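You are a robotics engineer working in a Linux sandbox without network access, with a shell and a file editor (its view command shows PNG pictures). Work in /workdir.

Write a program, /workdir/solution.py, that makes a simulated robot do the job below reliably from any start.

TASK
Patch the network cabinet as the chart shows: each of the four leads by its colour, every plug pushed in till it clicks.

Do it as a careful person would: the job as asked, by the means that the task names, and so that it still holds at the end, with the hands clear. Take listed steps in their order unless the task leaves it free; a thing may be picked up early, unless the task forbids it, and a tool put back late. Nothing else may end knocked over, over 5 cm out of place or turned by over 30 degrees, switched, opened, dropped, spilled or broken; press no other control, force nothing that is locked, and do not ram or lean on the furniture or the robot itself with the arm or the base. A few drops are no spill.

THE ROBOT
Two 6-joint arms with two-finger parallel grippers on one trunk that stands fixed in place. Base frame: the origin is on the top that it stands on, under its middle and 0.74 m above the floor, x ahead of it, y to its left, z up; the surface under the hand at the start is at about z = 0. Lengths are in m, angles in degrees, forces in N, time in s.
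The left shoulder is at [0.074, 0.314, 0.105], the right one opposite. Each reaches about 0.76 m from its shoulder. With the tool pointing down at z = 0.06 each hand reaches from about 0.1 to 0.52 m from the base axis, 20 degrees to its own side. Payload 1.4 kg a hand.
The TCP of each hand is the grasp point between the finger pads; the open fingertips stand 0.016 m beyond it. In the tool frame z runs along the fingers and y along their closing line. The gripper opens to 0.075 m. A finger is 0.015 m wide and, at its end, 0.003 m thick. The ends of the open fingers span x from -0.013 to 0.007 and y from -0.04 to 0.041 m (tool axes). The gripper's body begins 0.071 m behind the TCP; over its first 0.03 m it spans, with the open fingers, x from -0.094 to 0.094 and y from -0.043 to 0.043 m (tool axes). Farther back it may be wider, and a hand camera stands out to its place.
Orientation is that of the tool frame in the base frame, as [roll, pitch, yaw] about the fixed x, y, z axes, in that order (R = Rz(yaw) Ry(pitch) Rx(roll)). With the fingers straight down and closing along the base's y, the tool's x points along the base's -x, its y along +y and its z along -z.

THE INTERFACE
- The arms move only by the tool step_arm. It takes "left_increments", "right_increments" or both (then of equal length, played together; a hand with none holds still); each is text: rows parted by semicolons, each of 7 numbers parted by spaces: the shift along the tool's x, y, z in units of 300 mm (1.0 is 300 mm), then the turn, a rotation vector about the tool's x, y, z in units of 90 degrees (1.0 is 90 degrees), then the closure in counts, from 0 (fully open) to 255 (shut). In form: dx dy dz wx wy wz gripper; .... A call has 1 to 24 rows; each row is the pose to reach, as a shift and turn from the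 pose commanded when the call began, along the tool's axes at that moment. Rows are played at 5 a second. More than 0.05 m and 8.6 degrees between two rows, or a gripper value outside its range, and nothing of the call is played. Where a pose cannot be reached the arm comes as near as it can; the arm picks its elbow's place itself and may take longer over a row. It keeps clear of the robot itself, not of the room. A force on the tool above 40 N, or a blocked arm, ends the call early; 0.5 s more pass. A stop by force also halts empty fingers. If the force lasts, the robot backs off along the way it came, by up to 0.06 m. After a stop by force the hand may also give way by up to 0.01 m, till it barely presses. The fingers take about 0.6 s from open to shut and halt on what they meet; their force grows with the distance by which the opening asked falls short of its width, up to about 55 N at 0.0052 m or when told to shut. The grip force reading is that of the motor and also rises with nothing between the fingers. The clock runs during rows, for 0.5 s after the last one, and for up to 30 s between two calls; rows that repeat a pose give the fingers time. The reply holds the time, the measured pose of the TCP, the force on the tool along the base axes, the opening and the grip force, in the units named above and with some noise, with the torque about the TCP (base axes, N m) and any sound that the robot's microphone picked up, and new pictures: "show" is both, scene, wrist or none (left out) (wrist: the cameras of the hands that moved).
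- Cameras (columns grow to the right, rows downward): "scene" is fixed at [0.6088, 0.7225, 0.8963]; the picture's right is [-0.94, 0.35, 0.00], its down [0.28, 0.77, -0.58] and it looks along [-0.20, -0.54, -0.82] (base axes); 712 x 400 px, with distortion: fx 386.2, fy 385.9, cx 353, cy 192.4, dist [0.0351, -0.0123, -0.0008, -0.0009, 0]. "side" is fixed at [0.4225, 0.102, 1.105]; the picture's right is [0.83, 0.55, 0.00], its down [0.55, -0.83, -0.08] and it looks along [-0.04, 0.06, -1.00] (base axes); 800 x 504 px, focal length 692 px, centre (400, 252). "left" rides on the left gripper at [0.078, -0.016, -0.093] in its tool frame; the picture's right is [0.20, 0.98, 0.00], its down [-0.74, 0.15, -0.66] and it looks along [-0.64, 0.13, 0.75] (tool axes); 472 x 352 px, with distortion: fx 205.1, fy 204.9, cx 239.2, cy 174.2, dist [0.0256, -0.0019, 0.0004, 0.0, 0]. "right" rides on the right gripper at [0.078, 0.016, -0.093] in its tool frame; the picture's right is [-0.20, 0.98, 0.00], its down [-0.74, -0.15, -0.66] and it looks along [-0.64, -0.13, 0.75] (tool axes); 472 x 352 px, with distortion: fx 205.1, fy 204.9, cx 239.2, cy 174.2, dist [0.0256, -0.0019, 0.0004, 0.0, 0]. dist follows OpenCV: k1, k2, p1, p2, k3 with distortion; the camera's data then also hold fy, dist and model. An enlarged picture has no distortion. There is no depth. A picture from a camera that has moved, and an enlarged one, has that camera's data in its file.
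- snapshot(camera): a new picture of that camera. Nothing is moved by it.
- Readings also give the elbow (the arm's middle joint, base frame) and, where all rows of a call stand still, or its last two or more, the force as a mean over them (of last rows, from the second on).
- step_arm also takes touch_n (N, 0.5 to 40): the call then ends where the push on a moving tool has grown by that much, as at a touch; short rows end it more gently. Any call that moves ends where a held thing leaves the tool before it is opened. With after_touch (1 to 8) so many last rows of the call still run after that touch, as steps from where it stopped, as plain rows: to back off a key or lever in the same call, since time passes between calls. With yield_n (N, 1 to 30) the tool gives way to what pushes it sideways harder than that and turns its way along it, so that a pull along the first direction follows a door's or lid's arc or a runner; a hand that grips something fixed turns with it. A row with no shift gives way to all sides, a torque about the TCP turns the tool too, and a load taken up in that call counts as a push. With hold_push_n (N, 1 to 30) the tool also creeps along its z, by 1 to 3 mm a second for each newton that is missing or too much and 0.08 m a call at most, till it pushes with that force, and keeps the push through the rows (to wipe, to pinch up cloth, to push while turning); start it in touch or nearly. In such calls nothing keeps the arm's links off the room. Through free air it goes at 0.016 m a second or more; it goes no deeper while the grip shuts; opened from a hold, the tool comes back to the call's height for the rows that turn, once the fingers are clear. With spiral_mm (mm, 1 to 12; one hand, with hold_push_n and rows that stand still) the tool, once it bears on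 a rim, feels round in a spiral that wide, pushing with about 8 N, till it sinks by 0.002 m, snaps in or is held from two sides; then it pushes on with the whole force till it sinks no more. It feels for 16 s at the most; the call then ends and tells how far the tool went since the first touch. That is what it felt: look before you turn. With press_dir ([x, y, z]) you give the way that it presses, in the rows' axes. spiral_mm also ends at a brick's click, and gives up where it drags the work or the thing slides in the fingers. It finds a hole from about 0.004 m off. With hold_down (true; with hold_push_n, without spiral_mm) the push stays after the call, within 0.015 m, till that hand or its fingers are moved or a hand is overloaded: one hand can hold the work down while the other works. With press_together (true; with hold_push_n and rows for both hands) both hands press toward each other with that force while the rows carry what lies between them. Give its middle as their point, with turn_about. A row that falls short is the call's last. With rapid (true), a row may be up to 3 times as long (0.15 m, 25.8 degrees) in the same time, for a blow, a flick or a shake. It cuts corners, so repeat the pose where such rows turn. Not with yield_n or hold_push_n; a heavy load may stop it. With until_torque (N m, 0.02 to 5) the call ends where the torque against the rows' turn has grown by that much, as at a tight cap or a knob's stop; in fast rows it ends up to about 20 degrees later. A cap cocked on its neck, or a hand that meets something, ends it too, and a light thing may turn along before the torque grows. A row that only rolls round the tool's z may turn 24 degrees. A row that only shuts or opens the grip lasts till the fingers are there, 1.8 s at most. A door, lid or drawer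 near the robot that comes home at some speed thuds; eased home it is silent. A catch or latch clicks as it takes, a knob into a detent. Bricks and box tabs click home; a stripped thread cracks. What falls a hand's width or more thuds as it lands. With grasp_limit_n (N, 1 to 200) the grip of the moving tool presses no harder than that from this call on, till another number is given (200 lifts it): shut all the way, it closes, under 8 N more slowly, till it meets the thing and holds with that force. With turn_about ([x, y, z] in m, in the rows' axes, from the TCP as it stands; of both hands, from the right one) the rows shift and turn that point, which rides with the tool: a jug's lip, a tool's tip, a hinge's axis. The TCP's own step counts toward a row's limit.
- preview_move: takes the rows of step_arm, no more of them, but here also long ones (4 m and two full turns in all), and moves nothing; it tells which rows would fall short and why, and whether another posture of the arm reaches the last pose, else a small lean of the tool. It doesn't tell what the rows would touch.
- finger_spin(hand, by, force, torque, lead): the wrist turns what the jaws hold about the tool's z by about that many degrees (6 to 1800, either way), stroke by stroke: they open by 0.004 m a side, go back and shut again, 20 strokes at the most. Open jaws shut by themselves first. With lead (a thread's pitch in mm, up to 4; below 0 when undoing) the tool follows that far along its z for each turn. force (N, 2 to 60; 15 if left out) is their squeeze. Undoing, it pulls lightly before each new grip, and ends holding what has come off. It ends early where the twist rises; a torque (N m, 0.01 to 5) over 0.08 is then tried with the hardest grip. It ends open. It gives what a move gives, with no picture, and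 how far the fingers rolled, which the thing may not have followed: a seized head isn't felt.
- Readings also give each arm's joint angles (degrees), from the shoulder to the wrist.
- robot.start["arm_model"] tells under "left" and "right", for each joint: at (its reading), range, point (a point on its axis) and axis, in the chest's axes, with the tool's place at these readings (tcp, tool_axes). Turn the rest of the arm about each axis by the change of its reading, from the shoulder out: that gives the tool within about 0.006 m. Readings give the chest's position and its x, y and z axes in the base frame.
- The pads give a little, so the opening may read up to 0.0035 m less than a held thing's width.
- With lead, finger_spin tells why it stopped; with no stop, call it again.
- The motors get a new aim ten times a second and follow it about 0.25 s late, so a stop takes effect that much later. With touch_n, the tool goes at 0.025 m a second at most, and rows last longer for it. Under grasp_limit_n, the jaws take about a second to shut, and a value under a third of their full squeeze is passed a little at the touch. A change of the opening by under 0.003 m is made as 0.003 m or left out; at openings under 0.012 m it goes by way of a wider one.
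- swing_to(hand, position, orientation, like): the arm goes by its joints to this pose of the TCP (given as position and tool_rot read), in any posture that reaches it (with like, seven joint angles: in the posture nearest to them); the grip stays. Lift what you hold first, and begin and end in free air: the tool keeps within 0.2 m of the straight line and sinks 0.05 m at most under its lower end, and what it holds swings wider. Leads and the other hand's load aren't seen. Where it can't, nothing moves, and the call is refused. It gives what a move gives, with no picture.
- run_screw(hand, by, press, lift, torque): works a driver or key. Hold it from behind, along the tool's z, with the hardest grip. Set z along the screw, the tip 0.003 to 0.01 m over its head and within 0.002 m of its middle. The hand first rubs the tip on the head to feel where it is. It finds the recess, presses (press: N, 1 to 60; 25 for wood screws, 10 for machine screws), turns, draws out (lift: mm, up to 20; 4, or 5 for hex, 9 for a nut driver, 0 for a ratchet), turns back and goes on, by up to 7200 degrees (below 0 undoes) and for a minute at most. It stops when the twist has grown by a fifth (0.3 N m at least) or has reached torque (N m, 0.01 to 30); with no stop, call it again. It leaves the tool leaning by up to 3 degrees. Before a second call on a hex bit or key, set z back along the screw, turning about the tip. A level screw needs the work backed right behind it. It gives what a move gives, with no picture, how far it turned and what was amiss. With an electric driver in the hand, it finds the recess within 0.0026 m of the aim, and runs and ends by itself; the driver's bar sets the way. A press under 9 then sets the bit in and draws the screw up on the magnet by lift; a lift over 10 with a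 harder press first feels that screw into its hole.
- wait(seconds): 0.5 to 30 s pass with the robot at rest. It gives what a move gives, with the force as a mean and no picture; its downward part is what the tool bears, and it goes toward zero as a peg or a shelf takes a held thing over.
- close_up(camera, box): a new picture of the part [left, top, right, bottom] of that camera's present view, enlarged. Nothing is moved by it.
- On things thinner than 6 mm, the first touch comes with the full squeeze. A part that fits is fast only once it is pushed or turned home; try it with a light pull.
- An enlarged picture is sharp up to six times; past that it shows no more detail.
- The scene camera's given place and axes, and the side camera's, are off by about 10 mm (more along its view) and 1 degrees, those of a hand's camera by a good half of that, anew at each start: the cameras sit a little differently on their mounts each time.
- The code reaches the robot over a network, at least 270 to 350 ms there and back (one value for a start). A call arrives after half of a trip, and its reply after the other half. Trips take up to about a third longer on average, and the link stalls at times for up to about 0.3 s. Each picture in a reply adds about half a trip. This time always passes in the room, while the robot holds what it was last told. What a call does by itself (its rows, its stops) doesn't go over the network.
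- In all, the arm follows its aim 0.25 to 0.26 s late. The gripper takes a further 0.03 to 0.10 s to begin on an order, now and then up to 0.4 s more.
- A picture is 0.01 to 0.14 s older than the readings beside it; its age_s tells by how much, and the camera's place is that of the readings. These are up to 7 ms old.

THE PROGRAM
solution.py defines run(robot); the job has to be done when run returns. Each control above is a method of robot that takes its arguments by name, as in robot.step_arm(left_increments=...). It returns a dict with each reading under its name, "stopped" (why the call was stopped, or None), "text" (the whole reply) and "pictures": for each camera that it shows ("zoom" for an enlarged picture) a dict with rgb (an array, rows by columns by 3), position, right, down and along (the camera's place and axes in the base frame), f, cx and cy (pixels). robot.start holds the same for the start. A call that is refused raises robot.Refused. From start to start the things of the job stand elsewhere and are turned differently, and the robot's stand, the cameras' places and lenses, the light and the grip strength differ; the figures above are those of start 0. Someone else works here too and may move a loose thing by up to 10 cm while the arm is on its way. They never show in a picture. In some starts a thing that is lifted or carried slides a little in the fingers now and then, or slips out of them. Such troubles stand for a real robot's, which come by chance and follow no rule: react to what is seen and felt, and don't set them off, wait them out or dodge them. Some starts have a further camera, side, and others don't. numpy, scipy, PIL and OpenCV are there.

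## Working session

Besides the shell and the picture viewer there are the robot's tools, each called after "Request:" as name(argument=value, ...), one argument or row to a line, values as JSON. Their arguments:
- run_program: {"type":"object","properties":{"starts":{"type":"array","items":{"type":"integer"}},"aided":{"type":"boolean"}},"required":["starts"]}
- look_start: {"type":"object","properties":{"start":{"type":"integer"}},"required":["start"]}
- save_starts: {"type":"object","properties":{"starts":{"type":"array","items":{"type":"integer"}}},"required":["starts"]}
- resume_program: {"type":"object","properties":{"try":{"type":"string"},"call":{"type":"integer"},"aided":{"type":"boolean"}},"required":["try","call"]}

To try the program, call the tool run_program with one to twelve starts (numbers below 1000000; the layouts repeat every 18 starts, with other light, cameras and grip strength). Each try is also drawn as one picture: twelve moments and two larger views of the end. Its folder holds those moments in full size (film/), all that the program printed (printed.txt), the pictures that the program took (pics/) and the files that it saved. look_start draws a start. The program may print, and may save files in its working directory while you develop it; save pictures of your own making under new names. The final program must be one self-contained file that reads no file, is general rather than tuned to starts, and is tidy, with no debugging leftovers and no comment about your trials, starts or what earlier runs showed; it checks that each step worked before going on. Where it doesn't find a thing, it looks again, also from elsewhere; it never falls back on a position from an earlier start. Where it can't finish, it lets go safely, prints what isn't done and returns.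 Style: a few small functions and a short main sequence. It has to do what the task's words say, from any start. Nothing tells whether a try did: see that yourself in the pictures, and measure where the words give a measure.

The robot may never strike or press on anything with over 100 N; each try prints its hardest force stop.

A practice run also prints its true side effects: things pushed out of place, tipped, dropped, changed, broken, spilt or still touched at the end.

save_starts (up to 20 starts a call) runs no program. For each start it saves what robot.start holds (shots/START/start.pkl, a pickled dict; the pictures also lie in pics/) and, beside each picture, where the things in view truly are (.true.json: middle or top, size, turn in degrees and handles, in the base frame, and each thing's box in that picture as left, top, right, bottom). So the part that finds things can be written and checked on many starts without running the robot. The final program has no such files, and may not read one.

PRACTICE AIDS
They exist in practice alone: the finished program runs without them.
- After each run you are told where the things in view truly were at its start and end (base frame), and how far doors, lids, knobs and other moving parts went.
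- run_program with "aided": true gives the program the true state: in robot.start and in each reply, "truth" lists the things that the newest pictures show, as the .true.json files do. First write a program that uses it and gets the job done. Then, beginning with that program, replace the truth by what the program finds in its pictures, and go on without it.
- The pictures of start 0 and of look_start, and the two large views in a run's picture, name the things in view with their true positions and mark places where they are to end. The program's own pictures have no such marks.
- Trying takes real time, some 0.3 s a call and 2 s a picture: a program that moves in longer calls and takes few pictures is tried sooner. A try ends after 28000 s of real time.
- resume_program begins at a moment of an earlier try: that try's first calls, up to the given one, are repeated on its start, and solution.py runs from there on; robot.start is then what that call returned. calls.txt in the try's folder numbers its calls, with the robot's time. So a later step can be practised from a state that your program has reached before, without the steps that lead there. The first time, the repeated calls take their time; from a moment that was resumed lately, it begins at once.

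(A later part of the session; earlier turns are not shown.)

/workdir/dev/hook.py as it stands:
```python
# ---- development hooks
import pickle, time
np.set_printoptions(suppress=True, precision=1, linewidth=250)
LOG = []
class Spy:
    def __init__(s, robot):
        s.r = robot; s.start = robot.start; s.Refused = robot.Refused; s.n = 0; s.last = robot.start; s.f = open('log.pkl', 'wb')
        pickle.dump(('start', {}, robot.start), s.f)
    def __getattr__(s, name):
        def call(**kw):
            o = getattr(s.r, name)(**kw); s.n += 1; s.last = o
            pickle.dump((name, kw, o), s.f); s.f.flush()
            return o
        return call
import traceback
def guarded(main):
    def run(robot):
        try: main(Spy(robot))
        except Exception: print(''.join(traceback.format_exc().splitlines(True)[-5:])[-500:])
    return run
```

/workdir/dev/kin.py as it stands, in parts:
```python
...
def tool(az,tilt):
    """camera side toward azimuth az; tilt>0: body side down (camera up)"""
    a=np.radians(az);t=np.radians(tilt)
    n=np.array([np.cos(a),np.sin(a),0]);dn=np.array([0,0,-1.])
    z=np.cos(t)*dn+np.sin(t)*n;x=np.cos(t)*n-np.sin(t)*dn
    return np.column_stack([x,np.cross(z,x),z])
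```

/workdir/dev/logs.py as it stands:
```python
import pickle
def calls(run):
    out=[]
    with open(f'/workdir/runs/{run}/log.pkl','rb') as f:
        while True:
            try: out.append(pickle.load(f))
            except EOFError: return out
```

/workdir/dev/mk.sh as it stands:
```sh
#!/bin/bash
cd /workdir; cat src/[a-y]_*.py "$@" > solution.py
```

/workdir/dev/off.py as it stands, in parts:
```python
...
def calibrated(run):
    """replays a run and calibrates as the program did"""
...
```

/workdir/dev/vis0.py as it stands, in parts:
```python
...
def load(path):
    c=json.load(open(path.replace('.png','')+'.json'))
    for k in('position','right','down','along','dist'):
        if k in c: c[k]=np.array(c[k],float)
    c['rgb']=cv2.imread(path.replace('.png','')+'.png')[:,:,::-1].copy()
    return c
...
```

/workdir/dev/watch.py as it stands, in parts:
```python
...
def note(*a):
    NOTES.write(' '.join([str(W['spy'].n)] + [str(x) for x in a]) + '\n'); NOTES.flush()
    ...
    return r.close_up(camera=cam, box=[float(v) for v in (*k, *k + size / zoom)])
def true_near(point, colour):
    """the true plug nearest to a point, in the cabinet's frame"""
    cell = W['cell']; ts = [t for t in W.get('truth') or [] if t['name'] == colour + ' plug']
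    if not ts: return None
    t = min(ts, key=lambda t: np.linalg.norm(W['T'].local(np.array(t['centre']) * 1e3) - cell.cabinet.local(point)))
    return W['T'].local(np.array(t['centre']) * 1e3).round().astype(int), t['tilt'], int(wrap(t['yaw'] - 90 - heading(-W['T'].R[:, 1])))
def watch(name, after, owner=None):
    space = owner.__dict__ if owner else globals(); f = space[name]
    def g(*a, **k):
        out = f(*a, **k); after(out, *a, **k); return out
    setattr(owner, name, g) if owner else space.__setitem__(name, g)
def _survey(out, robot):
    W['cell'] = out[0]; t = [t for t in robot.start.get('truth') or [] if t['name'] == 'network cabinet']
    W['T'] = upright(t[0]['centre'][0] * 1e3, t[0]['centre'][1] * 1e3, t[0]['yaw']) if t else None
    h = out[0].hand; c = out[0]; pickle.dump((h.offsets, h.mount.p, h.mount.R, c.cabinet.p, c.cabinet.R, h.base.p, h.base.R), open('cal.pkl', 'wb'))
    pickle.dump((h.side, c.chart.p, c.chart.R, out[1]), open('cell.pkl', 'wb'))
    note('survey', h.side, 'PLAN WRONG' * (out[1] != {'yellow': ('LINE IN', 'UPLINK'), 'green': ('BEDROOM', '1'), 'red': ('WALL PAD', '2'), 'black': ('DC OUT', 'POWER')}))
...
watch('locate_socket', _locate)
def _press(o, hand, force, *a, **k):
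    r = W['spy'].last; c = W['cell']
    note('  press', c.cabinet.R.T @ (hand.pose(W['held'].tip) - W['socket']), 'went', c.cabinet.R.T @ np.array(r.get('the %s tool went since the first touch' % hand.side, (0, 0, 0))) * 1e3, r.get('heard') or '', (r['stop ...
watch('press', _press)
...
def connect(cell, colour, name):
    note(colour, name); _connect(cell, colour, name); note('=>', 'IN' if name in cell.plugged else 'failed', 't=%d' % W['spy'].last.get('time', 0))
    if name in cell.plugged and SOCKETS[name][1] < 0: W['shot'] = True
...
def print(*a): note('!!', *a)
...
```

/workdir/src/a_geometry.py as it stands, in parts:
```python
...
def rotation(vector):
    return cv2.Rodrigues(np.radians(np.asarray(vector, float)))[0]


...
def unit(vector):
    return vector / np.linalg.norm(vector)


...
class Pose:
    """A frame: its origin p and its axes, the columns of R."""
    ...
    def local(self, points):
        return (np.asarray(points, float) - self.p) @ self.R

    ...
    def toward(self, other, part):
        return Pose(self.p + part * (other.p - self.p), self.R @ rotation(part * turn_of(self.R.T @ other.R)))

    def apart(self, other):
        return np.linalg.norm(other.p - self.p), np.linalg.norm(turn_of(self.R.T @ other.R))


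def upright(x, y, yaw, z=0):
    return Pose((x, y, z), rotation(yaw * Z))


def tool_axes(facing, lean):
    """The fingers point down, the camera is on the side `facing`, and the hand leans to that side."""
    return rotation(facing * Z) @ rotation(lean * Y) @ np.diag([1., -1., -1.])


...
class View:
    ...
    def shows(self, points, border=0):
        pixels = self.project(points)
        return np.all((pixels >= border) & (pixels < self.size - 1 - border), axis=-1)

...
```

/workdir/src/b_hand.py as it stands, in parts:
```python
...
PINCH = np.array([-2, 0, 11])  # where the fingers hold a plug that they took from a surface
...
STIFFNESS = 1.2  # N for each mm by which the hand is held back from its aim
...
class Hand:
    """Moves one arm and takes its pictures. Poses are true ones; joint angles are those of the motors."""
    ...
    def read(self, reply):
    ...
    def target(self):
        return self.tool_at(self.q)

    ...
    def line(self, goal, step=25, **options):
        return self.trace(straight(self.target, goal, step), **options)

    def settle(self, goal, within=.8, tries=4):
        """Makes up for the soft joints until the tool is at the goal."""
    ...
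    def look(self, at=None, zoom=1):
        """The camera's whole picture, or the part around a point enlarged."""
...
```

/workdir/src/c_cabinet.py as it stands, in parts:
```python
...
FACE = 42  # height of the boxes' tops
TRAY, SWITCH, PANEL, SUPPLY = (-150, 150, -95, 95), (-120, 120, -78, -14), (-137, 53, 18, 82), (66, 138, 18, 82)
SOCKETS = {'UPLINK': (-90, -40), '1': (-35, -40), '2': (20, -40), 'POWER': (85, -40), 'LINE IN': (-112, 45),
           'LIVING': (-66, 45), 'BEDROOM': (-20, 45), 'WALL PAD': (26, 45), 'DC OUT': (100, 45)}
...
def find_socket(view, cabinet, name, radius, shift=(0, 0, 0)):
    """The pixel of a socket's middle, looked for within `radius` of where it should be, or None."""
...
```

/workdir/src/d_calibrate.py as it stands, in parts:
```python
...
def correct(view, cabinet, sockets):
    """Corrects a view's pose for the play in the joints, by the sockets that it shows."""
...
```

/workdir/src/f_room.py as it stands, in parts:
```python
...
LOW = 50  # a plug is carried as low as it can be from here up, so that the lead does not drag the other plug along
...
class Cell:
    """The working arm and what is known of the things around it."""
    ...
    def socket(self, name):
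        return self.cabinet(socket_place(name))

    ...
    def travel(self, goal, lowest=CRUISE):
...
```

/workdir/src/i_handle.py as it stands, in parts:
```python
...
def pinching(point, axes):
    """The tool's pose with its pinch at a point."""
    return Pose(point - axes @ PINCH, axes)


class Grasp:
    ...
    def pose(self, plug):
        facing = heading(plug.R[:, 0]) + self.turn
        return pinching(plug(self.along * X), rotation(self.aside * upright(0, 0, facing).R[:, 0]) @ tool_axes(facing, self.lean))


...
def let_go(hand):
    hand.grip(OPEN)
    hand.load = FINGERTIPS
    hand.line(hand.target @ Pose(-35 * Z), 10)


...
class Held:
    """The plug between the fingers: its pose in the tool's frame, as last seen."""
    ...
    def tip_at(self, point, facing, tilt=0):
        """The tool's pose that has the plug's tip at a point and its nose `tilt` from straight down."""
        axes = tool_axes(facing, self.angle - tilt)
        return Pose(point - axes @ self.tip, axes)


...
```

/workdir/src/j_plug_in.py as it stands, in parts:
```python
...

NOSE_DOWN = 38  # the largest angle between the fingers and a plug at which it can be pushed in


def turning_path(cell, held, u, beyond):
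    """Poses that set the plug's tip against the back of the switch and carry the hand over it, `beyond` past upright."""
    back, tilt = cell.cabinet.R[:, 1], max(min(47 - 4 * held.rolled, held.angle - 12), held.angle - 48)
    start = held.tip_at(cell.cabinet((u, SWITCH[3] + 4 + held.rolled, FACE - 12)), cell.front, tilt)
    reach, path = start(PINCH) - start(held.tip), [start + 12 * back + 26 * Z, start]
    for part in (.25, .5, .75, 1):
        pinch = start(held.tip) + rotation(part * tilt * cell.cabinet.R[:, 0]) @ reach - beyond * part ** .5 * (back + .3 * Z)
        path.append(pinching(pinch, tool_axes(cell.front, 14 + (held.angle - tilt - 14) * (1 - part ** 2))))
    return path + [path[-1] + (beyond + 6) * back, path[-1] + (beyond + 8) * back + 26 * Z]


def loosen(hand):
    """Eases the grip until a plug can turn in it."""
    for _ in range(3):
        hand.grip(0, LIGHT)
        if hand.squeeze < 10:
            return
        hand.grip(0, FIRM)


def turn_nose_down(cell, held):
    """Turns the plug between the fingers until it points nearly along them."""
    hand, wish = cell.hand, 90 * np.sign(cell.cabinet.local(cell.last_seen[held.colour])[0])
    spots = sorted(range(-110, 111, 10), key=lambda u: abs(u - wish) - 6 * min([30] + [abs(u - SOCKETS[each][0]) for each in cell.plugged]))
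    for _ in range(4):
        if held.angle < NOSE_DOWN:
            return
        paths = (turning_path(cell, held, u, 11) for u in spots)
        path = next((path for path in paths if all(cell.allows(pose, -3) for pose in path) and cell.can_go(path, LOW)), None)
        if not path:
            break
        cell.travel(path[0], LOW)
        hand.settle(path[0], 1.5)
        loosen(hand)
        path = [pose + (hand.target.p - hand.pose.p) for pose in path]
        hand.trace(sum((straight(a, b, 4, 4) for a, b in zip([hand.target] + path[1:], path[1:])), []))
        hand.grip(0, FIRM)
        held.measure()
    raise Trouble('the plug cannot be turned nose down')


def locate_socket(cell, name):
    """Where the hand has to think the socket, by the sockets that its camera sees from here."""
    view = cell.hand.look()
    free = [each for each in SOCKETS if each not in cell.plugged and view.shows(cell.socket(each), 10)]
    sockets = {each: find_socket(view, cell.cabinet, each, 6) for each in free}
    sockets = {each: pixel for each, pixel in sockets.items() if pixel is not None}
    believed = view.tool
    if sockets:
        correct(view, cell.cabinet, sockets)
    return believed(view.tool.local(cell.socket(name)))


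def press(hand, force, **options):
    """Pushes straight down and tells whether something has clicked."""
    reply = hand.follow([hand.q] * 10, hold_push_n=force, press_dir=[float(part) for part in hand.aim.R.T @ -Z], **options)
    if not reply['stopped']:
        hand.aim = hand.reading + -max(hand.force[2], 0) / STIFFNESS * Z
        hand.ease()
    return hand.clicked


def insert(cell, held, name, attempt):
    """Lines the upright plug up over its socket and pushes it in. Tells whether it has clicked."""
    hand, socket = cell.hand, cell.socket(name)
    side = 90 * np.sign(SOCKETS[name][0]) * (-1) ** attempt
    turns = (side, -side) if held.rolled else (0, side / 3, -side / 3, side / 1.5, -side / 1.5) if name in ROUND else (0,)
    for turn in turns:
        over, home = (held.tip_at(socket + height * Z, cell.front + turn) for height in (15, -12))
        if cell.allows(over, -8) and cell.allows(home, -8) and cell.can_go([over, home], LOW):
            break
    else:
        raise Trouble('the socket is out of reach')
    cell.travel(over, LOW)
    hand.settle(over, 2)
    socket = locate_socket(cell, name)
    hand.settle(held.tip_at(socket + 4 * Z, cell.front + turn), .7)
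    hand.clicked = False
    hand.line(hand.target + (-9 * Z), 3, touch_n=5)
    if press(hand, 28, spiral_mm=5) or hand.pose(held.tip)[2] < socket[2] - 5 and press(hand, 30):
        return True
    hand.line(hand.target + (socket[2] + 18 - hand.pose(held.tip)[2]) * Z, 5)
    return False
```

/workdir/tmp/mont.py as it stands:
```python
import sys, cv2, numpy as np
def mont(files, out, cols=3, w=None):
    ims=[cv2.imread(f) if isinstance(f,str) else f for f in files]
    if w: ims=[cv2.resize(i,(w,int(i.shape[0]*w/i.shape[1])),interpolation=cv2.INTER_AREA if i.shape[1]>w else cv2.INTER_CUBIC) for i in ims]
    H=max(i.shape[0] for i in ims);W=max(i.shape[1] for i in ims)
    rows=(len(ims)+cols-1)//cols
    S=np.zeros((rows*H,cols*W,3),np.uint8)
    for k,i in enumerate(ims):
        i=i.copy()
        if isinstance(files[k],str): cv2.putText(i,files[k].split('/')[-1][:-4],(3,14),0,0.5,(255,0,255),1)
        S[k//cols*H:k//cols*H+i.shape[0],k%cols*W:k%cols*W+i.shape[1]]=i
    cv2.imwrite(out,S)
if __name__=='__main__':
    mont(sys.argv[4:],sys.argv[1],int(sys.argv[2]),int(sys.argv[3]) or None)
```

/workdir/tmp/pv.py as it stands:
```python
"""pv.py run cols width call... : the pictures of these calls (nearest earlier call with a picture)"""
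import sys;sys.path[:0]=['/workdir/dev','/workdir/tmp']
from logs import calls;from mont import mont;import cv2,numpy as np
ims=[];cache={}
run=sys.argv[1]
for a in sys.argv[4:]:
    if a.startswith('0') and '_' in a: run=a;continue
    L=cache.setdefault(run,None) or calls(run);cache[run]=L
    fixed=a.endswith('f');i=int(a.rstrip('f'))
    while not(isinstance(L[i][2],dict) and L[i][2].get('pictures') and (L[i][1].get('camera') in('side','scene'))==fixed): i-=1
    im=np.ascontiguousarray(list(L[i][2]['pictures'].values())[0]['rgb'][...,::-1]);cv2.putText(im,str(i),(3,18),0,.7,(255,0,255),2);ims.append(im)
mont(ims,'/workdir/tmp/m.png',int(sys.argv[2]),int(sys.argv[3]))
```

Request:
run_program(
  starts=[2,5,13,1],
  aided=true,
)

```text
start 2: the program ran to its end; ended at 1257 s after 791 calls; force stops 0; side effects: none; picture: runs/025_start2/film.png
truly, at the start (base frame, m): yellow lead middle [0.659, 0.252, 0.003]; yellow plug middle [0.589, 0.337, 0.006], turned -129.0 degrees; yellow plug middle [0.561, 0.303, 0.006], turned -129.0 degrees; green lead middle [0.554, 0.399, 0.003]; green plug middle [0.48, 0.479, 0.006], turned -130.0 degrees; green plug middle [0.452, 0.445, 0.006], turned -130.0 degrees; red lead middle [0.291, -0.029, 0.003]; red plug middle [0.206, 0.041, 0.006], turned -118.0 degrees; red plug middle [0.185, 0.002, 0.006], turned -118.0 degrees; black lead middle [0.188, -0.117, 0.003]; black plug middle [0.123, -0.03, 0.006], turned -132.0 degrees; black plug middle [0.094, -0.063, 0.006], turned -132.0 degrees; network cabinet middle [0.403, 0.156, 0.021], turned -119.0 degrees; patch chart middle [0.648, -0.027, 0.133], turned -145.0 degrees
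truly, at the end (base frame, m): yellow lead middle [0.572, 0.256, 0.047]; yellow plug middle [0.487, 0.309, 0.007], turned 173.0 degrees; yellow plug middle [0.497, 0.233, 0.055], turned -119.0 degrees; green lead middle [0.453, 0.192, 0.109]; green plug middle [0.385, 0.205, 0.055], turned -120.0 degrees; green plug middle [0.452, 0.151, 0.055], turned -119.0 degrees; red lead middle [0.119, -0.013, 0.005]; red plug middle [0.195, 0.023, 0.009], turned 150.0 degrees; red plug middle [0.228, 0.008, 0.006], turned 91.0 degrees; black lead middle [0.124, -0.112, 0.006]; black plug middle [0.181, -0.018, 0.006], turned 161.0 degrees; black plug middle [0.141, -0.009, 0.011], turned 169.0 degrees; network cabinet middle [0.403, 0.156, 0.021], turned -119.0 degrees

start 5: the program ran to its end; ended at 1667 s after 977 calls; force stops 0; side effects: none; picture: runs/025_start5/film.png
truly, at the start (base frame, m): yellow lead middle [0.208, -0.05, 0.003]; yellow plug middle [0.165, -0.152, 0.006], turned -34.0 degrees; green lead middle [0.163, 0.137, 0.003]; green plug middle [0.126, 0.033, 0.006], turned -8.0 degrees; green plug middle [0.17, 0.026, 0.006], turned -8.0 degrees; red lead middle [0.68, -0.257, 0.003]; red plug middle [0.589, -0.312, 0.006], turned -54.0 degrees; red plug middle [0.615, -0.348, 0.006], turned -54.0 degrees; black lead middle [0.532, -0.394, 0.003]; black plug middle [0.425, -0.424, 0.006], turned -45.0 degrees; black plug middle [0.456, -0.455, 0.006], turned -45.0 degrees; network cabinet middle [0.44, -0.16, 0.021], turned -61.0 degrees; patch chart middle [0.684, -0.021, 0.133], turned -46.0 degrees
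truly, at the end (base frame, m): yellow lead middle [0.19, 0.035, 0.016]; yellow plug middle [0.251, -0.004, 0.007], turned 124.0 degrees; yellow plug middle [0.284, 0.004, 0.009], turned 21.0 degrees; green lead middle [0.435, -0.075, 0.077]; green plug middle [0.388, -0.147, 0.055], turned -61.0 degrees; green plug middle [0.47, -0.121, 0.055], turned -60.0 degrees; red lead middle [0.473, -0.419, 0.017]; red plug middle [0.405, -0.488, 0.009], turned 30.0 degrees; red plug middle [0.595, -0.353, 0.006], turned 67.0 degrees; black lead middle [0.479, -0.518, 0.003]; black plug middle [0.413, -0.422, 0.006], turned -129.0 degrees; black plug middle [0.408, -0.459, 0.006], turned -121.0 degrees; network cabinet middle [0.44, -0.16, 0.021], turned -61.0 degrees

start 13: the program ran to its end; ended at 1085 s after 668 calls; force stops 0; side effects: net red lead is still touched; picture: runs/025_start13/film.png
truly, at the start (base frame, m): yellow lead middle [0.411, 0.289, 0.005]; yellow plug middle [0.32, 0.359, 0.006], turned -116.0 degrees; yellow plug middle [0.307, 0.312, 0.006], turned -121.0 degrees; green lead middle [0.404, 0.336, 0.003]; green plug middle [0.403, 0.444, 0.006], turned -164.0 degrees; green plug middle [0.36, 0.438, 0.006], turned -170.0 degrees; red lead middle [0.123, -0.012, 0.003]; red plug middle [0.085, 0.091, 0.006], turned -148.0 degrees; red plug middle [0.048, 0.068, 0.006], turned -148.0 degrees; black lead middle [0.194, -0.198, 0.003]; black plug middle [0.122, -0.117, 0.006], turned -127.0 degrees; black plug middle [0.096, -0.152, 0.006], turned -127.0 degrees; network cabinet middle [0.308, 0.108, 0.021], turned -135.0 degrees; patch chart middle [0.577, 0.011, 0.133], turned -136.0 degrees
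truly, at the end (base frame, m): yellow lead middle [0.397, 0.243, 0.016]; yellow plug middle [0.325, 0.32, 0.007], turned -56.0 degrees; yellow plug middle [0.311, 0.309, 0.007], turned -107.0 degrees; green lead middle [0.387, 0.12, 0.089]; green plug middle [0.305, 0.161, 0.055], turned -134.0 degrees; green plug middle [0.353, 0.09, 0.055], turned -135.0 degrees; red lead middle [0.004, 0.103, 0.009]; red plug middle [0.005, 0.151, 0.016], turned -170.0 degrees; red plug middle [0.061, 0.007, 0.006], turned -134.0 degrees; black lead middle [0.194, -0.198, 0.003]; black plug middle [0.122, -0.117, 0.006], turned -127.0 degrees; black plug middle [0.096, -0.152, 0.006], turned -127.0 degrees; network cabinet middle [0.308, 0.108, 0.021], turned -135.0 degrees

start 1: the program ran to its end; ended at 1578 s after 1107 calls; force stops 0; side effects: none; picture: runs/025_start1/film.png
truly, at the start (base frame, m): yellow lead middle [0.273, -0.112, 0.003]; yellow plug middle [0.164, -0.132, 0.006], turned -68.0 degrees; yellow plug middle [0.18, -0.173, 0.006], turned -68.0 degrees; green lead middle [0.22, 0.038, 0.003]; green plug middle [0.116, 0.001, 0.006], turned -59.0 degrees; green plug middle [0.139, -0.037, 0.006], turned -59.0 degrees; red lead middle [0.327, -0.628, 0.003]; red plug middle [0.219, -0.605, 0.006], turned -91.0 degrees; red plug middle [0.219, -0.649, 0.006], turned -91.0 degrees; black lead middle [0.162, -0.645, 0.003]; black plug middle [0.077, -0.579, 0.006], turned -83.0 degrees; black plug middle [0.082, -0.623, 0.006], turned -83.0 degrees; patch chart middle [0.499, -0.332, 0.133], turned -98.0 degrees; network cabinet middle [0.241, -0.385, 0.021], turned -99.0 degrees
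truly, at the end (base frame, m): yellow lead middle [0.253, -0.19, 0.034]; yellow plug middle [0.144, -0.148, 0.011], turned 177.0 degrees; yellow plug middle [0.303, -0.282, 0.055], turned -100.0 degrees; green lead middle [0.34, -0.259, 0.047]; green plug middle [0.281, -0.214, 0.011], turned -38.0 degrees; green plug middle [0.288, -0.372, 0.055], turned -99.0 degrees; red lead middle [0.337, -0.49, 0.076]; red plug middle [0.281, -0.419, 0.055], turned -99.0 degrees; red plug middle [0.235, -0.55, 0.014], turned -69.0 degrees; black lead middle [0.161, -0.647, 0.003]; black plug middle [0.077, -0.579, 0.006], turned -85.0 degrees; black plug middle [0.082, -0.623, 0.006], turned -83.0 degrees; network cabinet middle [0.24, -0.385, 0.021], turned -99.0 degrees; patch chart middle [0.499, -0.332, 0.133], turned -98.0 degrees
```

```bash
cd /workdir; sed -i "s/def true_near(point, colour):/def true_near(point, colour):/" dev/watch.py; cat > tmp/nt.sh <<'E'
#!/bin/bash
# nt.sh run [from [to]] : compact notes
awk -v a=${2:-0} -v b=${3:-99999} '$1+0>=a && $1+0<=b' /workdir/runs/$1/notes.txt | sed -E 's/array\(//; s/\]\), /] /; s/,//g; s/ +/ /g; s/\[ /[/g; s/it sank and be//; s/\. / /g; s/\.\]/]/g; s/ plug for [A-Z0-9 ]+:/:/; s/[()]//g' | cut -c1-150
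E
chmod +x tmp/nt.sh; tmp/nt.sh 025_start2 0 420
```

```text
33 survey left 
33 green BEDROOM
44 grasp [-280 -93 4] az -11 cost 0 | true [-277 -97 6] 90 -11
54 held [4.8 0 9.3] 90 | 0+90 err [-3 3 1]
62 held [3 0.3 12.3] 82 | 14+68 err [-2 2 -3]
70 held [-4.3 0.4 19.1] 38 | 14+22 err [-0 4 -3]
77 held [-8.7 0.3 20 ] 18 | 14+2 err [-0 5 -4]
88 press [-6.2 5.3 -0.9] went [0 0 0] 
90 held [-8.7 0.3 20 ] 19 | 18+2 err [-0 3 -3]
101 press [-0.7 3.6 -17.4] went [-0.1 1.4 -7.9] snap 
103 => IN t=169
103 green 1
112 grasp [-203 5 7] az -44 cost 0 | true [-201 0 8] 80 -45
119 held [4.7 -0.1 5.9] 78 | -0+80 err [-1 3 -1]
127 held [0 0.2 13.1] 48 | 14+32 err [-0 3 -2]
135 held [-4.3 0.3 15.7] 28 | 14+13 err [-2 3 -3]
144 press [-1.3 3.1 -17.1] went [-0.3 0.4 -7 ] snap 
146 => IN t=235
146 red WALL PAD
157 grasp [196 -115 4] az 0 cost 0 | true [196 -117 6] 90 1
166 held [5.7 -0.1 8 ] 89 | 0+90 err [-1 -2 -1]
175 held [6 -0.4 8.5] 86 | 14+69 err [-1 -1 -0]
183 held [4.5 -0.4 10.5] 76 | 14+59 err [-1 -2 -0]
191 held [-1.2 -0.1 16.1] 47 | 14+28 err [0 -0 -1]
199 held [-4.8 -0.1 17.4] 24 | 14+10 err [0 0 -1]
199 !! red: the plug cannot be turned nose down
205 laid [220 -120 26]
205 => failed t=325
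205 red WALL PAD
276 !! red: no free red plug is to be seen
279 => failed t=441
279 red WALL PAD
309 !! red: the arm does not get where it is sent
312 => failed t=496
312 red 2
349 !! red: the plug is no longer where it was
352 => failed t=557
352 red 2
 File "solution.py" line 1261 in run
 cell.travelcell.hand.tool_atlookoutcell.hand cell.cabinet.p CRUISE
 ~~~~~~~~~~~^^^^^^^^^^^^^^^^^^^^^^^^^^^^^^^^^^^^^^^^^^^^^^^^^^^^^^^^^^^^^^^
 File "solution.py" line 806 in travel
 raise Trouble'the arm does not get where it is sent'
<run_path>.Trouble: the arm does not get where it is sent
```

```bash
cd /workdir && cat > tmp/lg.py <<'E'
exec(open('/workdir/dev/off.py').read())
run,a,b=sys.argv[1],int(sys.argv[2]),int(sys.argv[3]);L,h,V,cab,T=calibrated(run);side=h.side;h.read(L[0][2]);aim=h.reading
for i,(n,k,o) in list(enumerate(L))[:b]:
    if side+'_position' in o: h.read(o)
    if n=='preview_move' and i>=a and 'short' in o['text']: print(i,'preview',o['text'][22:150])
    if side+'_increments' in k and n=='step_arm':
        r=np.array(k[side+'_increments'].split(';')[-1].split(),float);aim=aim@Pose(r[:3]*300,rotation(r[3:6]*90));h.aim=aim;tg=h.target;oor='out of reach' in o['text']
        if o['stopped'] or oor and h.reading.apart(aim)[0]>4: aim=h.reading
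        elif 'hold_push_n' in k: aim=h.reading+-max(h.force[2],0)/1.2*Z
        if i>=a: print(i,*[f'{a[:5]}={b}' for a,b in k.items() if 'incr' not in a and a!='press_dir'],'cmd',cab.local(tg(PINCH)),'is',cab.local(h.pose(PINCH)),'lean %.0f'%np.degrees(np.arcsin((cab.R.T@h.pose.R[:,2])[1])),'F',(h.force@T.R).round(),'%.1f/%.0f'%(h.gap,h.squeeze),o.get('heard') or '',(o.get('stopped') or '').split('): ')[-1][:30],o['text'].split('far as the arm can: ')[1].split('\n')[0][:110] if oor else '')
E
python3 tmp/lg.py 025_start2 160 200 | tr -s ' '
```

```text
160 cmd [ 194.5 -106.8 19.7] is [ 195.9 -109.2 16.7] lean -0 F [-1. -2. -1.] 28.6/0 
161 cmd [ 194.4 -106.7 21. ] is [ 195.5 -109.1 17.4] lean -0 F [-1. -0. -1.] 28.6/0 
162 touch=8 cmd [ 194.4 -106.7 2. ] is [ 195.6 -108.6 2.2] lean -0 F [-0. 1. 2.] 28.6/0 the force on the tool changed 
163 cmd [ 195.6 -108.6 2.2] is [ 195.6 -108.6 2.2] lean -0 F [-0. 1. 1.] 28.6/0 
164 grasp=50 cmd [ 195.6 -108.6 2.2] is [ 196.3 -108.4 2. ] lean 0 F [1. 3. 4.] 13.7/47 
165 cmd [ 195.6 -108.6 22.2] is [ 195.7 -109.3 20.3] lean 0 F [ 0. 0. -1.] 13.7/47 
168 cmd [89.9 29.4 77.4] is [89.8 26.2 77.7] lean 42 F [ 1. -0. 2.] 13.7/47 
169 cmd [90. 32.7 77. ] is [89.3 28.3 74.9] lean 42 F [ 0. -4. -1.] 13.4/47 
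170 cmd [90.6 33.9 79.6] is [89.4 30.6 77.5] lean 42 F [ 0. 1. -0.] 13.4/47 
171 grasp=4 cmd [90.6 33.9 79.6] is [89.9 30.7 77.8] lean 43 F [ 0. -0. -1.] 14.3/7 
172 cmd [90.5 -4.6 63.1] is [89.2 -6. 63.2] lean 15 F [-1. -3. -2.] 14.3/7 
173 cmd [90.5 4.2 89.1] is [88.2 2.9 87.7] lean 14 F [ 0. -2. -1.] 14.3/7 
174 grasp=50 cmd [90.5 4.2 89.1] is [88. 3. 87.9] lean 14 F [ 0. -2. -2.] 13.4/58 
177 cmd [89.5 29.5 77.5] is [88.3 28.1 76.9] lean 39 F [-0. 3. 1.] 13.4/58 
178 cmd [90.8 31. 78.1] is [89. 28.7 76.8] lean 39 F [0. 3. 1.] 13.4/58 
179 grasp=4 cmd [90.8 31. 78.1] is [89.6 28.8 76.7] lean 39 F [ 0. -2. -1.] 14.3/7 
180 cmd [90.7 1.5 66.6] is [89.3 0. 65.9] lean 15 F [-0. -3. -2.] 14.3/7 
181 cmd [90.7 3.2 88.9] is [89.4 2.6 88.4] lean 15 F [ 0. -4. -2.] 14.3/7 
182 grasp=50 cmd [90.7 3.2 88.9] is [89.5 2.9 88.8] lean 14 F [ 0. -0. 0.] 13.4/58 
185 cmd [89.5 27.7 77.1] is [88.2 25.4 76. ] lean 28 F [1. 4. 0.] 13.4/58 
186 cmd [90.8 30.1 78.3] is [89.2 26.6 77.1] lean 29 F [-1. -1. -2.] 13.4/58 
187 grasp=4 cmd [90.8 30.1 78.3] is [89.9 27.2 77.2] lean 29 F [1. 2. 0.] 14.3/7 
188 cmd [90.4 1.2 64.7] is [88.5 2.3 63.1] lean 15 F [-1. -1. -2.] 14.3/7 
189 cmd [90.4 2.9 86.9] is [88.6 2. 85.2] lean 14 F [ 0. -1. -2.] 14.3/7 
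190 grasp=50 cmd [90.4 2.9 86.9] is [89.1 2.2 86.1] lean 14 F [-0. 1. -0.] 13.4/58 
193 cmd [89.7 17.3 83.2] is [87.8 15.5 83. ] lean 13 F [-1. -5. -2.] 13.4/58 
194 cmd [91.5 19.2 83.5] is [89.3 18.1 83.5] lean 12 F [ 0. -4. -2.] 13.4/58 
195 grasp=4 cmd [91.5 19.2 83.5] is [89.3 16.9 81.9] lean 12 F [ 0. -2. -2.] 14.3/7 
196 cmd [91.9 -4. 70.5] is [89.7 -5.1 68.7] lean 14 F [-0. -3. -2.] 14.3/6 
197 cmd [91.9 -2.8 85.4] is [90.3 -3.5 84.1] lean 14 F [-1. -2. -2.] 14.3/7 
198 grasp=50 cmd [91.9 -2.8 85.4] is [90.1 -4. 84.7] lean 14 F [-0. -3. -2.] 13.4/58 
```

```bash
cd /workdir && cat > dev/restore.py <<'E'
def restore(robot, run, upto, plugged=None):
    """the cell as it was at a call of an earlier run"""
    import types
    with open(f'/workdir/runs/{run}/log.pkl', 'rb') as f: L = [pickle.load(f) for _ in range(upto + 1)]
    side, cp2, cR2, plan = pickle.load(open(f'/workdir/runs/{run}/cell.pkl', 'rb'))
    h = Hand(types.SimpleNamespace(start=L[0][2]), side); h.robot = robot
    for n, k, o in L[1:]:
        if side + '_position' in o: h.read(o)
        if side + '_increments' in k and n == 'step_arm':
            r = np.array(k[side + '_increments'].split(';')[-1].split(), float); h.closure = int(r[6]); h.aim = h.aim @ Pose(r[:3] * 300, rotation(r[3:6] * 90))
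            if o['stopped'] or 'out of reach' in o['text'] and h.reading.apart(h.aim)[0] > 4: h.aim = h.reading
            elif 'hold_push_n' in k: h.aim = h.reading + -max(h.force[2], 0) / STIFFNESS * Z
    h.offsets, mp, mR, cp, cR, bp, bR = pickle.load(open(f'/workdir/runs/{run}/cal.pkl', 'rb')); h.mount = Pose(mp, mR); h.base = Pose(bp, bR)
    cell = Cell(h, Pose(cp, cR)); cell.chart = Pose(cp2, cR2); cell.plugged = dict(plugged or {})
    robot.start = L[0][2]; _survey((cell, plan), robot)
    return cell, plan
E
cat > dev/x4.py <<'E'
def _run(robot):
    cell, plan = restore(robot, '025_start2', 171, {'BEDROOM': 'green', '1': 'green'}); h = cell.hand
    held = Held(cell, 'red'); path = turning_path(cell, held, 90, 11); off = h.target.p - h.pose.p
    for p in path[1:6]:
        h.line(p + off, 4); h.look(h.pose((0, 0, 18)), 2.2)
        note('plan', cell.cabinet.local(p(PINCH)), 'is', cell.cabinet.local(h.pose(PINCH)), true_near(h.pose(PINCH), 'red'), 'F', h.force @ cell.cabinet.R, h.squeeze)
E
dev/mk.sh dev/hook.py dev/watch.py dev/restore.py dev/x4.py; tmp/nt.sh 025_start5 0 300
```

```text
35 survey right 
35 green BEDROOM
46 grasp [-296 -147 4] az 53 cost 0 | true [-294 -146 6] 90 53
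55 held [5.1 0.1 8.3] 89 | -0+90 err [1 -3 -0]
63 held [4 -0.1 10.5] 84 | 14+70 err [2 2 -3]
71 held [-0.7 -0.1 16 ] 55 | 14+35 err [1 2 -3]
79 held [-7.6 -0.2 20.2] 24 | 14+8 err [1 3 -3]
89 press [2.3 10.2 0.9] went [0 0 0] 
91 held [-7.8 -0.3 20.4] 25 | 25+3 err [2 6 -3]
102 press [0.2 5.2 -17.4] went [-0.1 1.1 -6.4] snap 
104 => IN t=178
104 green 1
113 grasp [-239 -57 -2] az -20 cost 0 | true [-241 -62 7] 90 -23
123 held [8.2 0 6.9] 92 | -0+93 err [-1 -1 -1]
132 held [7 -0.1 10.4] 81 | 14+67 err [0 1 -3]
140 held [1.9 -0.1 17.7] 46 | 14+28 err [1 2 -3]
149 held [-5.7 -0.5 22.9] 18 | 14+1 err [2 4 -4]
157 press [-7.9 8.8 0.7] went [0 0 0] 
159 held [-1.9 0.1 15.9] 15 | 18+3 err [-1 -1 1]
170 press [7.3 6.4 6.3] went [0 0 0] 
172 held [-5.5 -0.4 22.4] 18 | 16+1 err [3 4 -4]
182 press [1.4 4.7 -17.9] went [-0.6 2 -6.5] snap 
184 => IN t=328
184 red WALL PAD
195 grasp [206 62 5] az 7 cost 22 0 14 8 -6 28 | true [205 57 6] 90 7
202 !! red: the fingers do not get down to the plug
205 => failed t=355
205 red WALL PAD
216 grasp [206 61 4] az 7 cost 22 0 14 8 -6 28 | true [205 57 6] 90 7
224 held [4.3 -0 9.1] 103 | 15+89 err [2 3 -1]
232 held [4.2 0.3 10.5] 88 | 14+73 err [0 2 0]
240 held [2.8 0.2 12.4] 80 | 14+64 err [0 2 -1]
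248 held [-2.7 0.1 16.4] 55 | 15+34 err [1 2 -1]
256 held [-8.9 -0.1 18.9] 24 | 14+8 err [2 4 -2]
256 !! red: the plug cannot be turned nose down
262 laid [240 -150 26]
262 => failed t=449
262 red WALL PAD
273 grasp [298 -170 0] az -10 cost 0 | true [293 -177 9] 90 -10
283 held [6.5 -0.1 8.6] 88 R | 0+90 err [5 4 -2]
293 held [-0.7 -0.1 19.6] 35 R | 14+21 err [1 3 -3]
```

Request:
resume_program(
  try="025_start2",
  call=171,
  aided=true,
)

```text
start 2: the program ran to its end; ended at 276 s after 11 calls; force stops 0; side effects: net red lead a is still touched; picture: runs/026_start2/film.png
truly, at the start (base frame, m): yellow lead middle [0.659, 0.252, 0.003]; yellow plug middle [0.589, 0.337, 0.006], turned -129.0 degrees; yellow plug middle [0.561, 0.303, 0.006], turned -129.0 degrees; green lead middle [0.554, 0.399, 0.003]; green plug middle [0.48, 0.479, 0.006], turned -130.0 degrees; green plug middle [0.452, 0.445, 0.006], turned -130.0 degrees; red lead middle [0.291, -0.029, 0.003]; red plug middle [0.206, 0.041, 0.006], turned -118.0 degrees; red plug middle [0.185, 0.002, 0.006], turned -118.0 degrees; black lead middle [0.188, -0.117, 0.003]; black plug middle [0.123, -0.03, 0.006], turned -132.0 degrees; black plug middle [0.094, -0.063, 0.006], turned -132.0 degrees; network cabinet middle [0.403, 0.156, 0.021], turned -119.0 degrees; patch chart middle [0.648, -0.027, 0.133], turned -145.0 degrees
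truly, at the end (base frame, m): yellow lead middle [0.659, 0.252, 0.003]; yellow plug middle [0.589, 0.337, 0.006], turned -129.0 degrees; yellow plug middle [0.561, 0.303, 0.006], turned -129.0 degrees; green lead middle [0.47, 0.209, 0.119]; green plug middle [0.385, 0.206, 0.055], turned -118.0 degrees; green plug middle [0.452, 0.151, 0.055], turned -119.0 degrees; red lead middle [0.382, -0.002, 0.026]; red plug middle [0.337, 0.089, 0.062], turned -119.0 degrees; red plug middle [0.251, 0.0, 0.006], turned -103.0 degrees; black lead middle [0.188, -0.117, 0.003]; black plug middle [0.123, -0.03, 0.006], turned -132.0 degrees; black plug middle [0.094, -0.063, 0.006], turned -132.0 degrees; network cabinet middle [0.403, 0.156, 0.021], turned -119.0 degrees; patch chart middle [0.648, -0.027, 0.133], turned -145.0 degrees
```

```bash
cd /workdir && tmp/nt.sh 026_start2
```

```text
0 survey left 
1 held [4.8 0.2 9.5] 89 | 43+48 err [1 2 -1]
3 plan [90.2 15.8 51.9] is [88.7 16.6 51.8] [88 8 49] 48 0 F [-0.3 1.2 0.3] 7.0
5 plan [90.2 5.3 55.1] is [89.7 14.2 59.6] [89 7 57] 45 0 F [0.9 0.6 -2.1] 6.9
7 plan [90.2 -2.9 58 ] is [89.9 9.1 65 ] [89 2 62] 42 1 F [-1 -1.1 -0.2] 7.5
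9 plan [90.2 -11.1 59.9] is [89.1 -8.3 61.6] [90 -16 60] 53 0 F [-0 -4.4 -1.4] 6.8
11 plan [90.2 -19.4 60.5] is [89.5 -17 61.7] [91 -25 62] 66 0 F [-0.8 -5.1 -1.4] 6.0
```

```bash
cd /workdir && python3 - <<'E'
import sys;sys.path[:0]=['/workdir/dev']
from logs import calls
for i,(n,k,o) in enumerate(calls('026_start2')):
    if n=='step_arm': print(i,len(k['left_increments'].split(';')),o['left_joint angles'],o['left_contact_force'],o['left_ft_torque'],[l[:200] for l in o['text'].split('\n') if not l.startswith(('left_','right_','chest','time','left j','right j'))])
E
python3 tmp/pv.py 026_start2 5 330 3 5 7 9 11
```

```text
2 8 [41.9, -2.3, 0.0, 127.9, 7.6, 99.7, 5.8] [1.2, -0.3, 0.3] [0.06, 0.04, -0.01] []
4 3 [42.2, -3.8, 0.0, 127.7, 8.9, 99.8, 6.3] [0.1, -1.1, -2.1] [-0.1, -0.08, 0.02] []
6 3 [42.0, -2.2, 0.0, 122.5, 17.0, 99.0, 7.0] [-0.5, 1.4, -0.2] [0.01, -0.09, 0.0] []
8 2 [41.1, 2.9, 0.0, 113.7, 31.5, 96.3, 7.2] [-3.9, 2.1, -1.4] [-0.01, -0.05, 0.02] []
10 2 [40.1, 11.9, 0.0, 101.1, 47.1, 93.6, 7.2] [-4.1, 3.1, -1.4] [0.05, -0.07, -0.02] []
```

View /workdir/tmp/m.png

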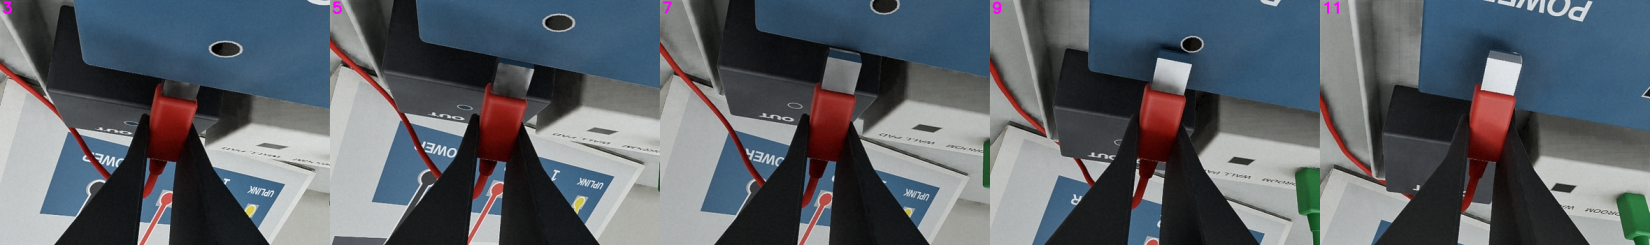

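```bash
cd /workdir && python3 - <<'E'
f='src/j_plug_in.py';s=open(f).read()
a=s.index('def turning_path(');b=s.index('def loosen(')
s=s[:a]+'''def turning_path(cell, held, u):
    """Poses that dip the plug's tip behind the switch, draw the plug against it until it hangs, and raise the hand over it."""
    back, tilt = cell.cabinet.R[:, 1], max(min(47 - 4 * held.rolled, held.angle - 12), held.angle - 48)
    start = held.tip_at(cell.cabinet((u, SWITCH[3] + 5 + held.rolled, 0)), cell.front, tilt)
    start += (FACE + 11 - start(PINCH)[2]) * Z
    drawn = cell.cabinet((u, SWITCH[3] + 6 - PULL, FACE + 11))
    end = pinching(drawn, tool_axes(cell.front, 12))
    return [start + 12 * back + 26 * Z, start, pinching(drawn, start.toward(end, .3).R), end, end + (PULL + 7) * back,
            end + (PULL + 9) * back + 38 * Z]


'''+s[b:]
s=s.replace("can be pushed in\n","can be pushed in\nPULL = 18  # how far the hand aims beyond the switch's back, since the wrist gives way\n").replace("turning_path(cell, held, u, 11)","turning_path(cell, held, u)")
s=s.replace('''    for _ in range(4):
        if held.angle < NOSE_DOWN:
            return
        paths =''','''    for attempt in range(5):
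        if held.angle < NOSE_DOWN + 3 * attempt:
            return
        paths =''').replace("NOSE_DOWN = 38","NOSE_DOWN = 27").replace("        if not path:\n            break","        if not path or attempt == 4:\n            break")
a=s.index('def locate_socket(');b=s.index('def press(')
s=s[:a]+'''def view_of_sockets(cell):
    """A picture whose pose is corrected by the free sockets that it shows."""
    view = cell.hand.look()
    free = [each for each in SOCKETS if each not in cell.plugged and view.shows(cell.socket(each), 10)]
    sockets = {each: find_socket(view, cell.cabinet, each, 6) for each in free}
    sockets = {each: pixel for each, pixel in sockets.items() if pixel is not None}
    if sockets:
        correct(view, cell.cabinet, sockets)
    return view


def locate_socket(cell, name):
    """Where the hand has to think the socket, by what its camera sees from here."""
    return cell.hand.pose(view_of_sockets(cell).tool.local(cell.socket(name)))


def feel_tip(cell, held):
    """Sets the plug's tip down on the box under it. The camera, which is unsure of its distance, then has it on a known plane."""
    hand = cell.hand
    hand.line(hand.target + (FACE - 6 - hand.pose(held.tip)[2]) * Z, 4)
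    view = view_of_sockets(cell)
    ray = view.tool(held.tip) - view.pose.p
    held.tip = view.tool.local(view.pose.p + ray * np.clip((FACE - view.pose.p[2]) / ray[2], .94, 1.06))
    hand.line(hand.target + 14 * Z, 7)


'''+s[b:]
s=s.replace('''    cell.travel(over, LOW)
    hand.settle(over, 2)
''','''    cell.travel(over + -12 * upright(0, 0, cell.front + turn).R[:, 0], LOW)
    feel_tip(cell, held)
    hand.settle(held.tip_at(socket + 12 * Z, cell.front + turn), 2)
''')
open(f,'w').write(s)
f='dev/watch.py';s=open(f).read()
s=s.replace("def _press(","""_feel = feel_tip
def feel_tip(cell, held):
    old = held.tip; _feel(cell, held); note('  felt', '%.1f' % ((held.tip - old) @ unit(old - cell.hand.mount.p)))
_press0 = press
def press(hand, force, **k):
    W['before'] = W['cell'].cabinet.R.T @ (hand.pose(W['held'].tip) - W['socket']); return _press0(hand, force, **k)
def _press(""").replace("note('  press', c.cabinet","note('  press', W['before'], c.cabinet").replace(""", 'went', c.cabinet.R.T @ np.array(r.get('the %s tool went since the first touch' % hand.side, (0, 0, 0))) * 1e3, r.get('heard') or '', (r['stopped'] or '').split(': ')[-1][:14])""",", 'SNAP' * hand.clicked)")
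open(f,'w').write(s)
E
cat > dev/x5.py <<'E'
def _run(robot):
    cell, plan = restore(robot, '025_start5', 55); h = cell.hand; cell.last_seen['green'] = cell.cabinet((-296, -147, 4))
    held = Held(cell, 'green'); turn_nose_down(cell, held)
    if insert(cell, held, 'BEDROOM', 0):
        cell.plugged['BEDROOM'] = 'green'; let_go(h)
        for c, n in (('green', '1'), ('yellow', 'LINE IN'), ('yellow', 'UPLINK')): connect(cell, c, n)
E
dev/mk.sh dev/hook.py dev/watch.py dev/restore.py dev/x5.py;  tmp/nt.sh 025_start5 293 | grep -v "held\|=>" | head -50
```

```text
304 press [-3.4 3.4 5.8] went [0 0 0] 
306 !! red: the plug does not sit well in the fingers
313 laid [260 -180 26]
313 red 2
324 grasp [250 -172 9] az -58 cost 0 | true [245 -176 9] 90 121
333 !! red: the plug does not sit well in the fingers
339 laid [240 -150 26]
339 red 2
350 grasp [245 -153 15] az -90 cost 0 | true [239 -157 17] 109 108
358 !! red: the plug does not sit well in the fingers
364 laid [240 -180 26]
364 red 2
379 grasp [233 -181 10] az -79 cost 0 | true [226 -184 9] 90 100
388 !! red: the plug does not sit well in the fingers
394 laid [260 -180 26]
394 yellow LINE IN
410 grasp [-179 -255 4] az 27 cost 0 | true [-180 -256 6] 90 27
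456 press [6.6 4.8 3.2] went [0 0 0] 
470 press [2.7 7.9 -1.1] went [0 0 0] 
482 press [3.4 11.1 0.7] went [0 0 0] 
484 !! yellow: the plug does not click in
491 laid [-180 -240 26]
491 yellow LINE IN
502 grasp [-158 -111 4] az 113 cost 0 | true [-159 -109 6] 90 112
542 !! yellow: the plug cannot be turned nose down
548 laid [-220 -120 26]
548 yellow LINE IN
559 grasp [-201 -83 4] az 146 cost 0 | true [-202 -79 7] 90 -73
596 press [-4.7 6 -4.8] went [0 0 0] 
608 press [8 6.2 -3.2] went [0 0 0] 
630 press [6.4 9.7 -2.8] went [0 0 0] 
632 !! yellow: the plug does not click in
638 laid [-220 -90 26]
638 yellow UPLINK
650 grasp [-216 -76 5] az 128 cost 0 | true [-215 -73 6] 90 -52
692 press [-9.4 1.7 0.5] went [0 0 0] 
703 press [2 8.8 0.6] went [0 0 0] 
714 press [2.5 7.4 1.1] went [0 0 0] 
716 !! yellow: the plug does not click in
723 laid [-220 -90 26]
723 yellow UPLINK
734 grasp [-212 -88 8] az 111 cost 0 | true [-212 -85 9] 90 -69
764 press [-7.5 -1.9 -5.3] went [0 0 0] 
766 press [-11 -1.7 -5.1] went [0 0 0] 
796 press [-7.6 5.1 -4.4] went [0 0 0] 
808 press [-5.7 6.4 -2.3] went [0 0 0] 
810 !! yellow: the plug does not click in
821 laid [-220 -120 26]
821 yellow UPLINK
836 grasp [-203 4 9] az 71 cost 0 | true [-203 6 9] 90 71
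```

Request:
resume_program(
  try="025_start5",
  call=55,
  aided=true,
)

```text
start 5: the program ran to its end; ended at 386 s after 184 calls; force stops 0; side effects: net green lead is still touched; picture: runs/027_start5/film.png
truly, at the start (base frame, m): yellow lead middle [0.208, -0.05, 0.003]; yellow plug middle [0.165, -0.152, 0.006], turned -34.0 degrees; green lead middle [0.163, 0.137, 0.003]; green plug middle [0.126, 0.033, 0.006], turned -8.0 degrees; green plug middle [0.17, 0.026, 0.006], turned -8.0 degrees; red lead middle [0.68, -0.257, 0.003]; red plug middle [0.589, -0.312, 0.006], turned -54.0 degrees; red plug middle [0.615, -0.348, 0.006], turned -54.0 degrees; black lead middle [0.532, -0.394, 0.003]; black plug middle [0.425, -0.424, 0.006], turned -45.0 degrees; black plug middle [0.456, -0.455, 0.006], turned -45.0 degrees; network cabinet middle [0.44, -0.16, 0.021], turned -61.0 degrees; patch chart middle [0.684, -0.021, 0.133], turned -46.0 degrees
truly, at the end (base frame, m): yellow lead middle [0.391, -0.026, 0.059]; yellow plug middle [0.425, -0.04, 0.055], turned -60.0 degrees; yellow plug middle [0.361, -0.1, 0.055], turned 117.0 degrees; green lead middle [0.449, -0.077, 0.092]; green plug middle [0.388, -0.148, 0.055], turned -61.0 degrees; green plug middle [0.47, -0.121, 0.055], turned -61.0 degrees; red lead middle [0.68, -0.257, 0.003]; red plug middle [0.589, -0.312, 0.006], turned -54.0 degrees; red plug middle [0.615, -0.348, 0.006], turned -54.0 degrees; black lead middle [0.532, -0.394, 0.003]; black plug middle [0.425, -0.424, 0.006], turned -45.0 degrees; black plug middle [0.456, -0.455, 0.006], turned -45.0 degrees; network cabinet middle [0.44, -0.16, 0.021], turned -61.0 degrees; patch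 chart middle [0.684, -0.021, 0.133], turned -46.0 degrees
```

```bash
cd /workdir && tmp/nt.sh 027_start5
```

```text
0 survey right 
1 held [5 0 8.5] 89 | -0+90 err [1 -2 -1]
9 held [-8.6 -0.3 20.3] 24 | 12+11 err [2 3 -4]
14 felt -4.9
19 press [-0.2 -0.9 -4.1] [0.1 0.4 -15.4] SNAP
21 green 1
30 grasp [-199 -16 6] az -33 cost 0 | true [-199 -17 8] 81 -34
40 held [4 -0.1 6.3] 81 | 0+81 err [0 -1 -2]
48 held [-9.3 -0.4 17.4] 21 | 12+7 err [1 4 -5]
53 felt -3.7
58 press [-0.4 0.7 -3.2] [-0.2 1.6 -15.1] SNAP
60 => IN t=182
60 yellow LINE IN
76 grasp [-179 -255 4] az 27 cost 0 | true [-180 -256 6] 90 27
85 held [5 0 8] 90 | 0+90 err [2 -1 -1]
93 held [-6.1 -0.3 18.7] 19 | 12+5 err [1 3 -3]
98 felt -4.4
105 press [-0.3 -0.4 -3.9] [0.2 0.3 -14.8] SNAP
107 => IN t=258
107 yellow UPLINK
120 grasp [-155 -107 6] az -4 cost 42 -28 14 -17 -6 28 | true [-157 -110 7] 90 93
129 held [6.9 -0.4 9.3] 112 R | 12+100 err [4 3 -3]
140 held [0.6 -0.5 16.4] 75 R | 14+64 err [1 3 -3]
150 held [-9.3 -0.9 25.3] 51 R | 14+24 err [2 4 -6]
158 held [-10.1 -0.8 25.4] 38 R | 14+23 err [3 4 -5]
169 held [-10.7 -0.8 25.7] 36 R | 14+22 err [2 5 -5]
174 felt -5.7
182 press [-1.7 -0.2 -3.3] [-4.9 0.7 -14.3] SNAP
184 => IN t=385
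```

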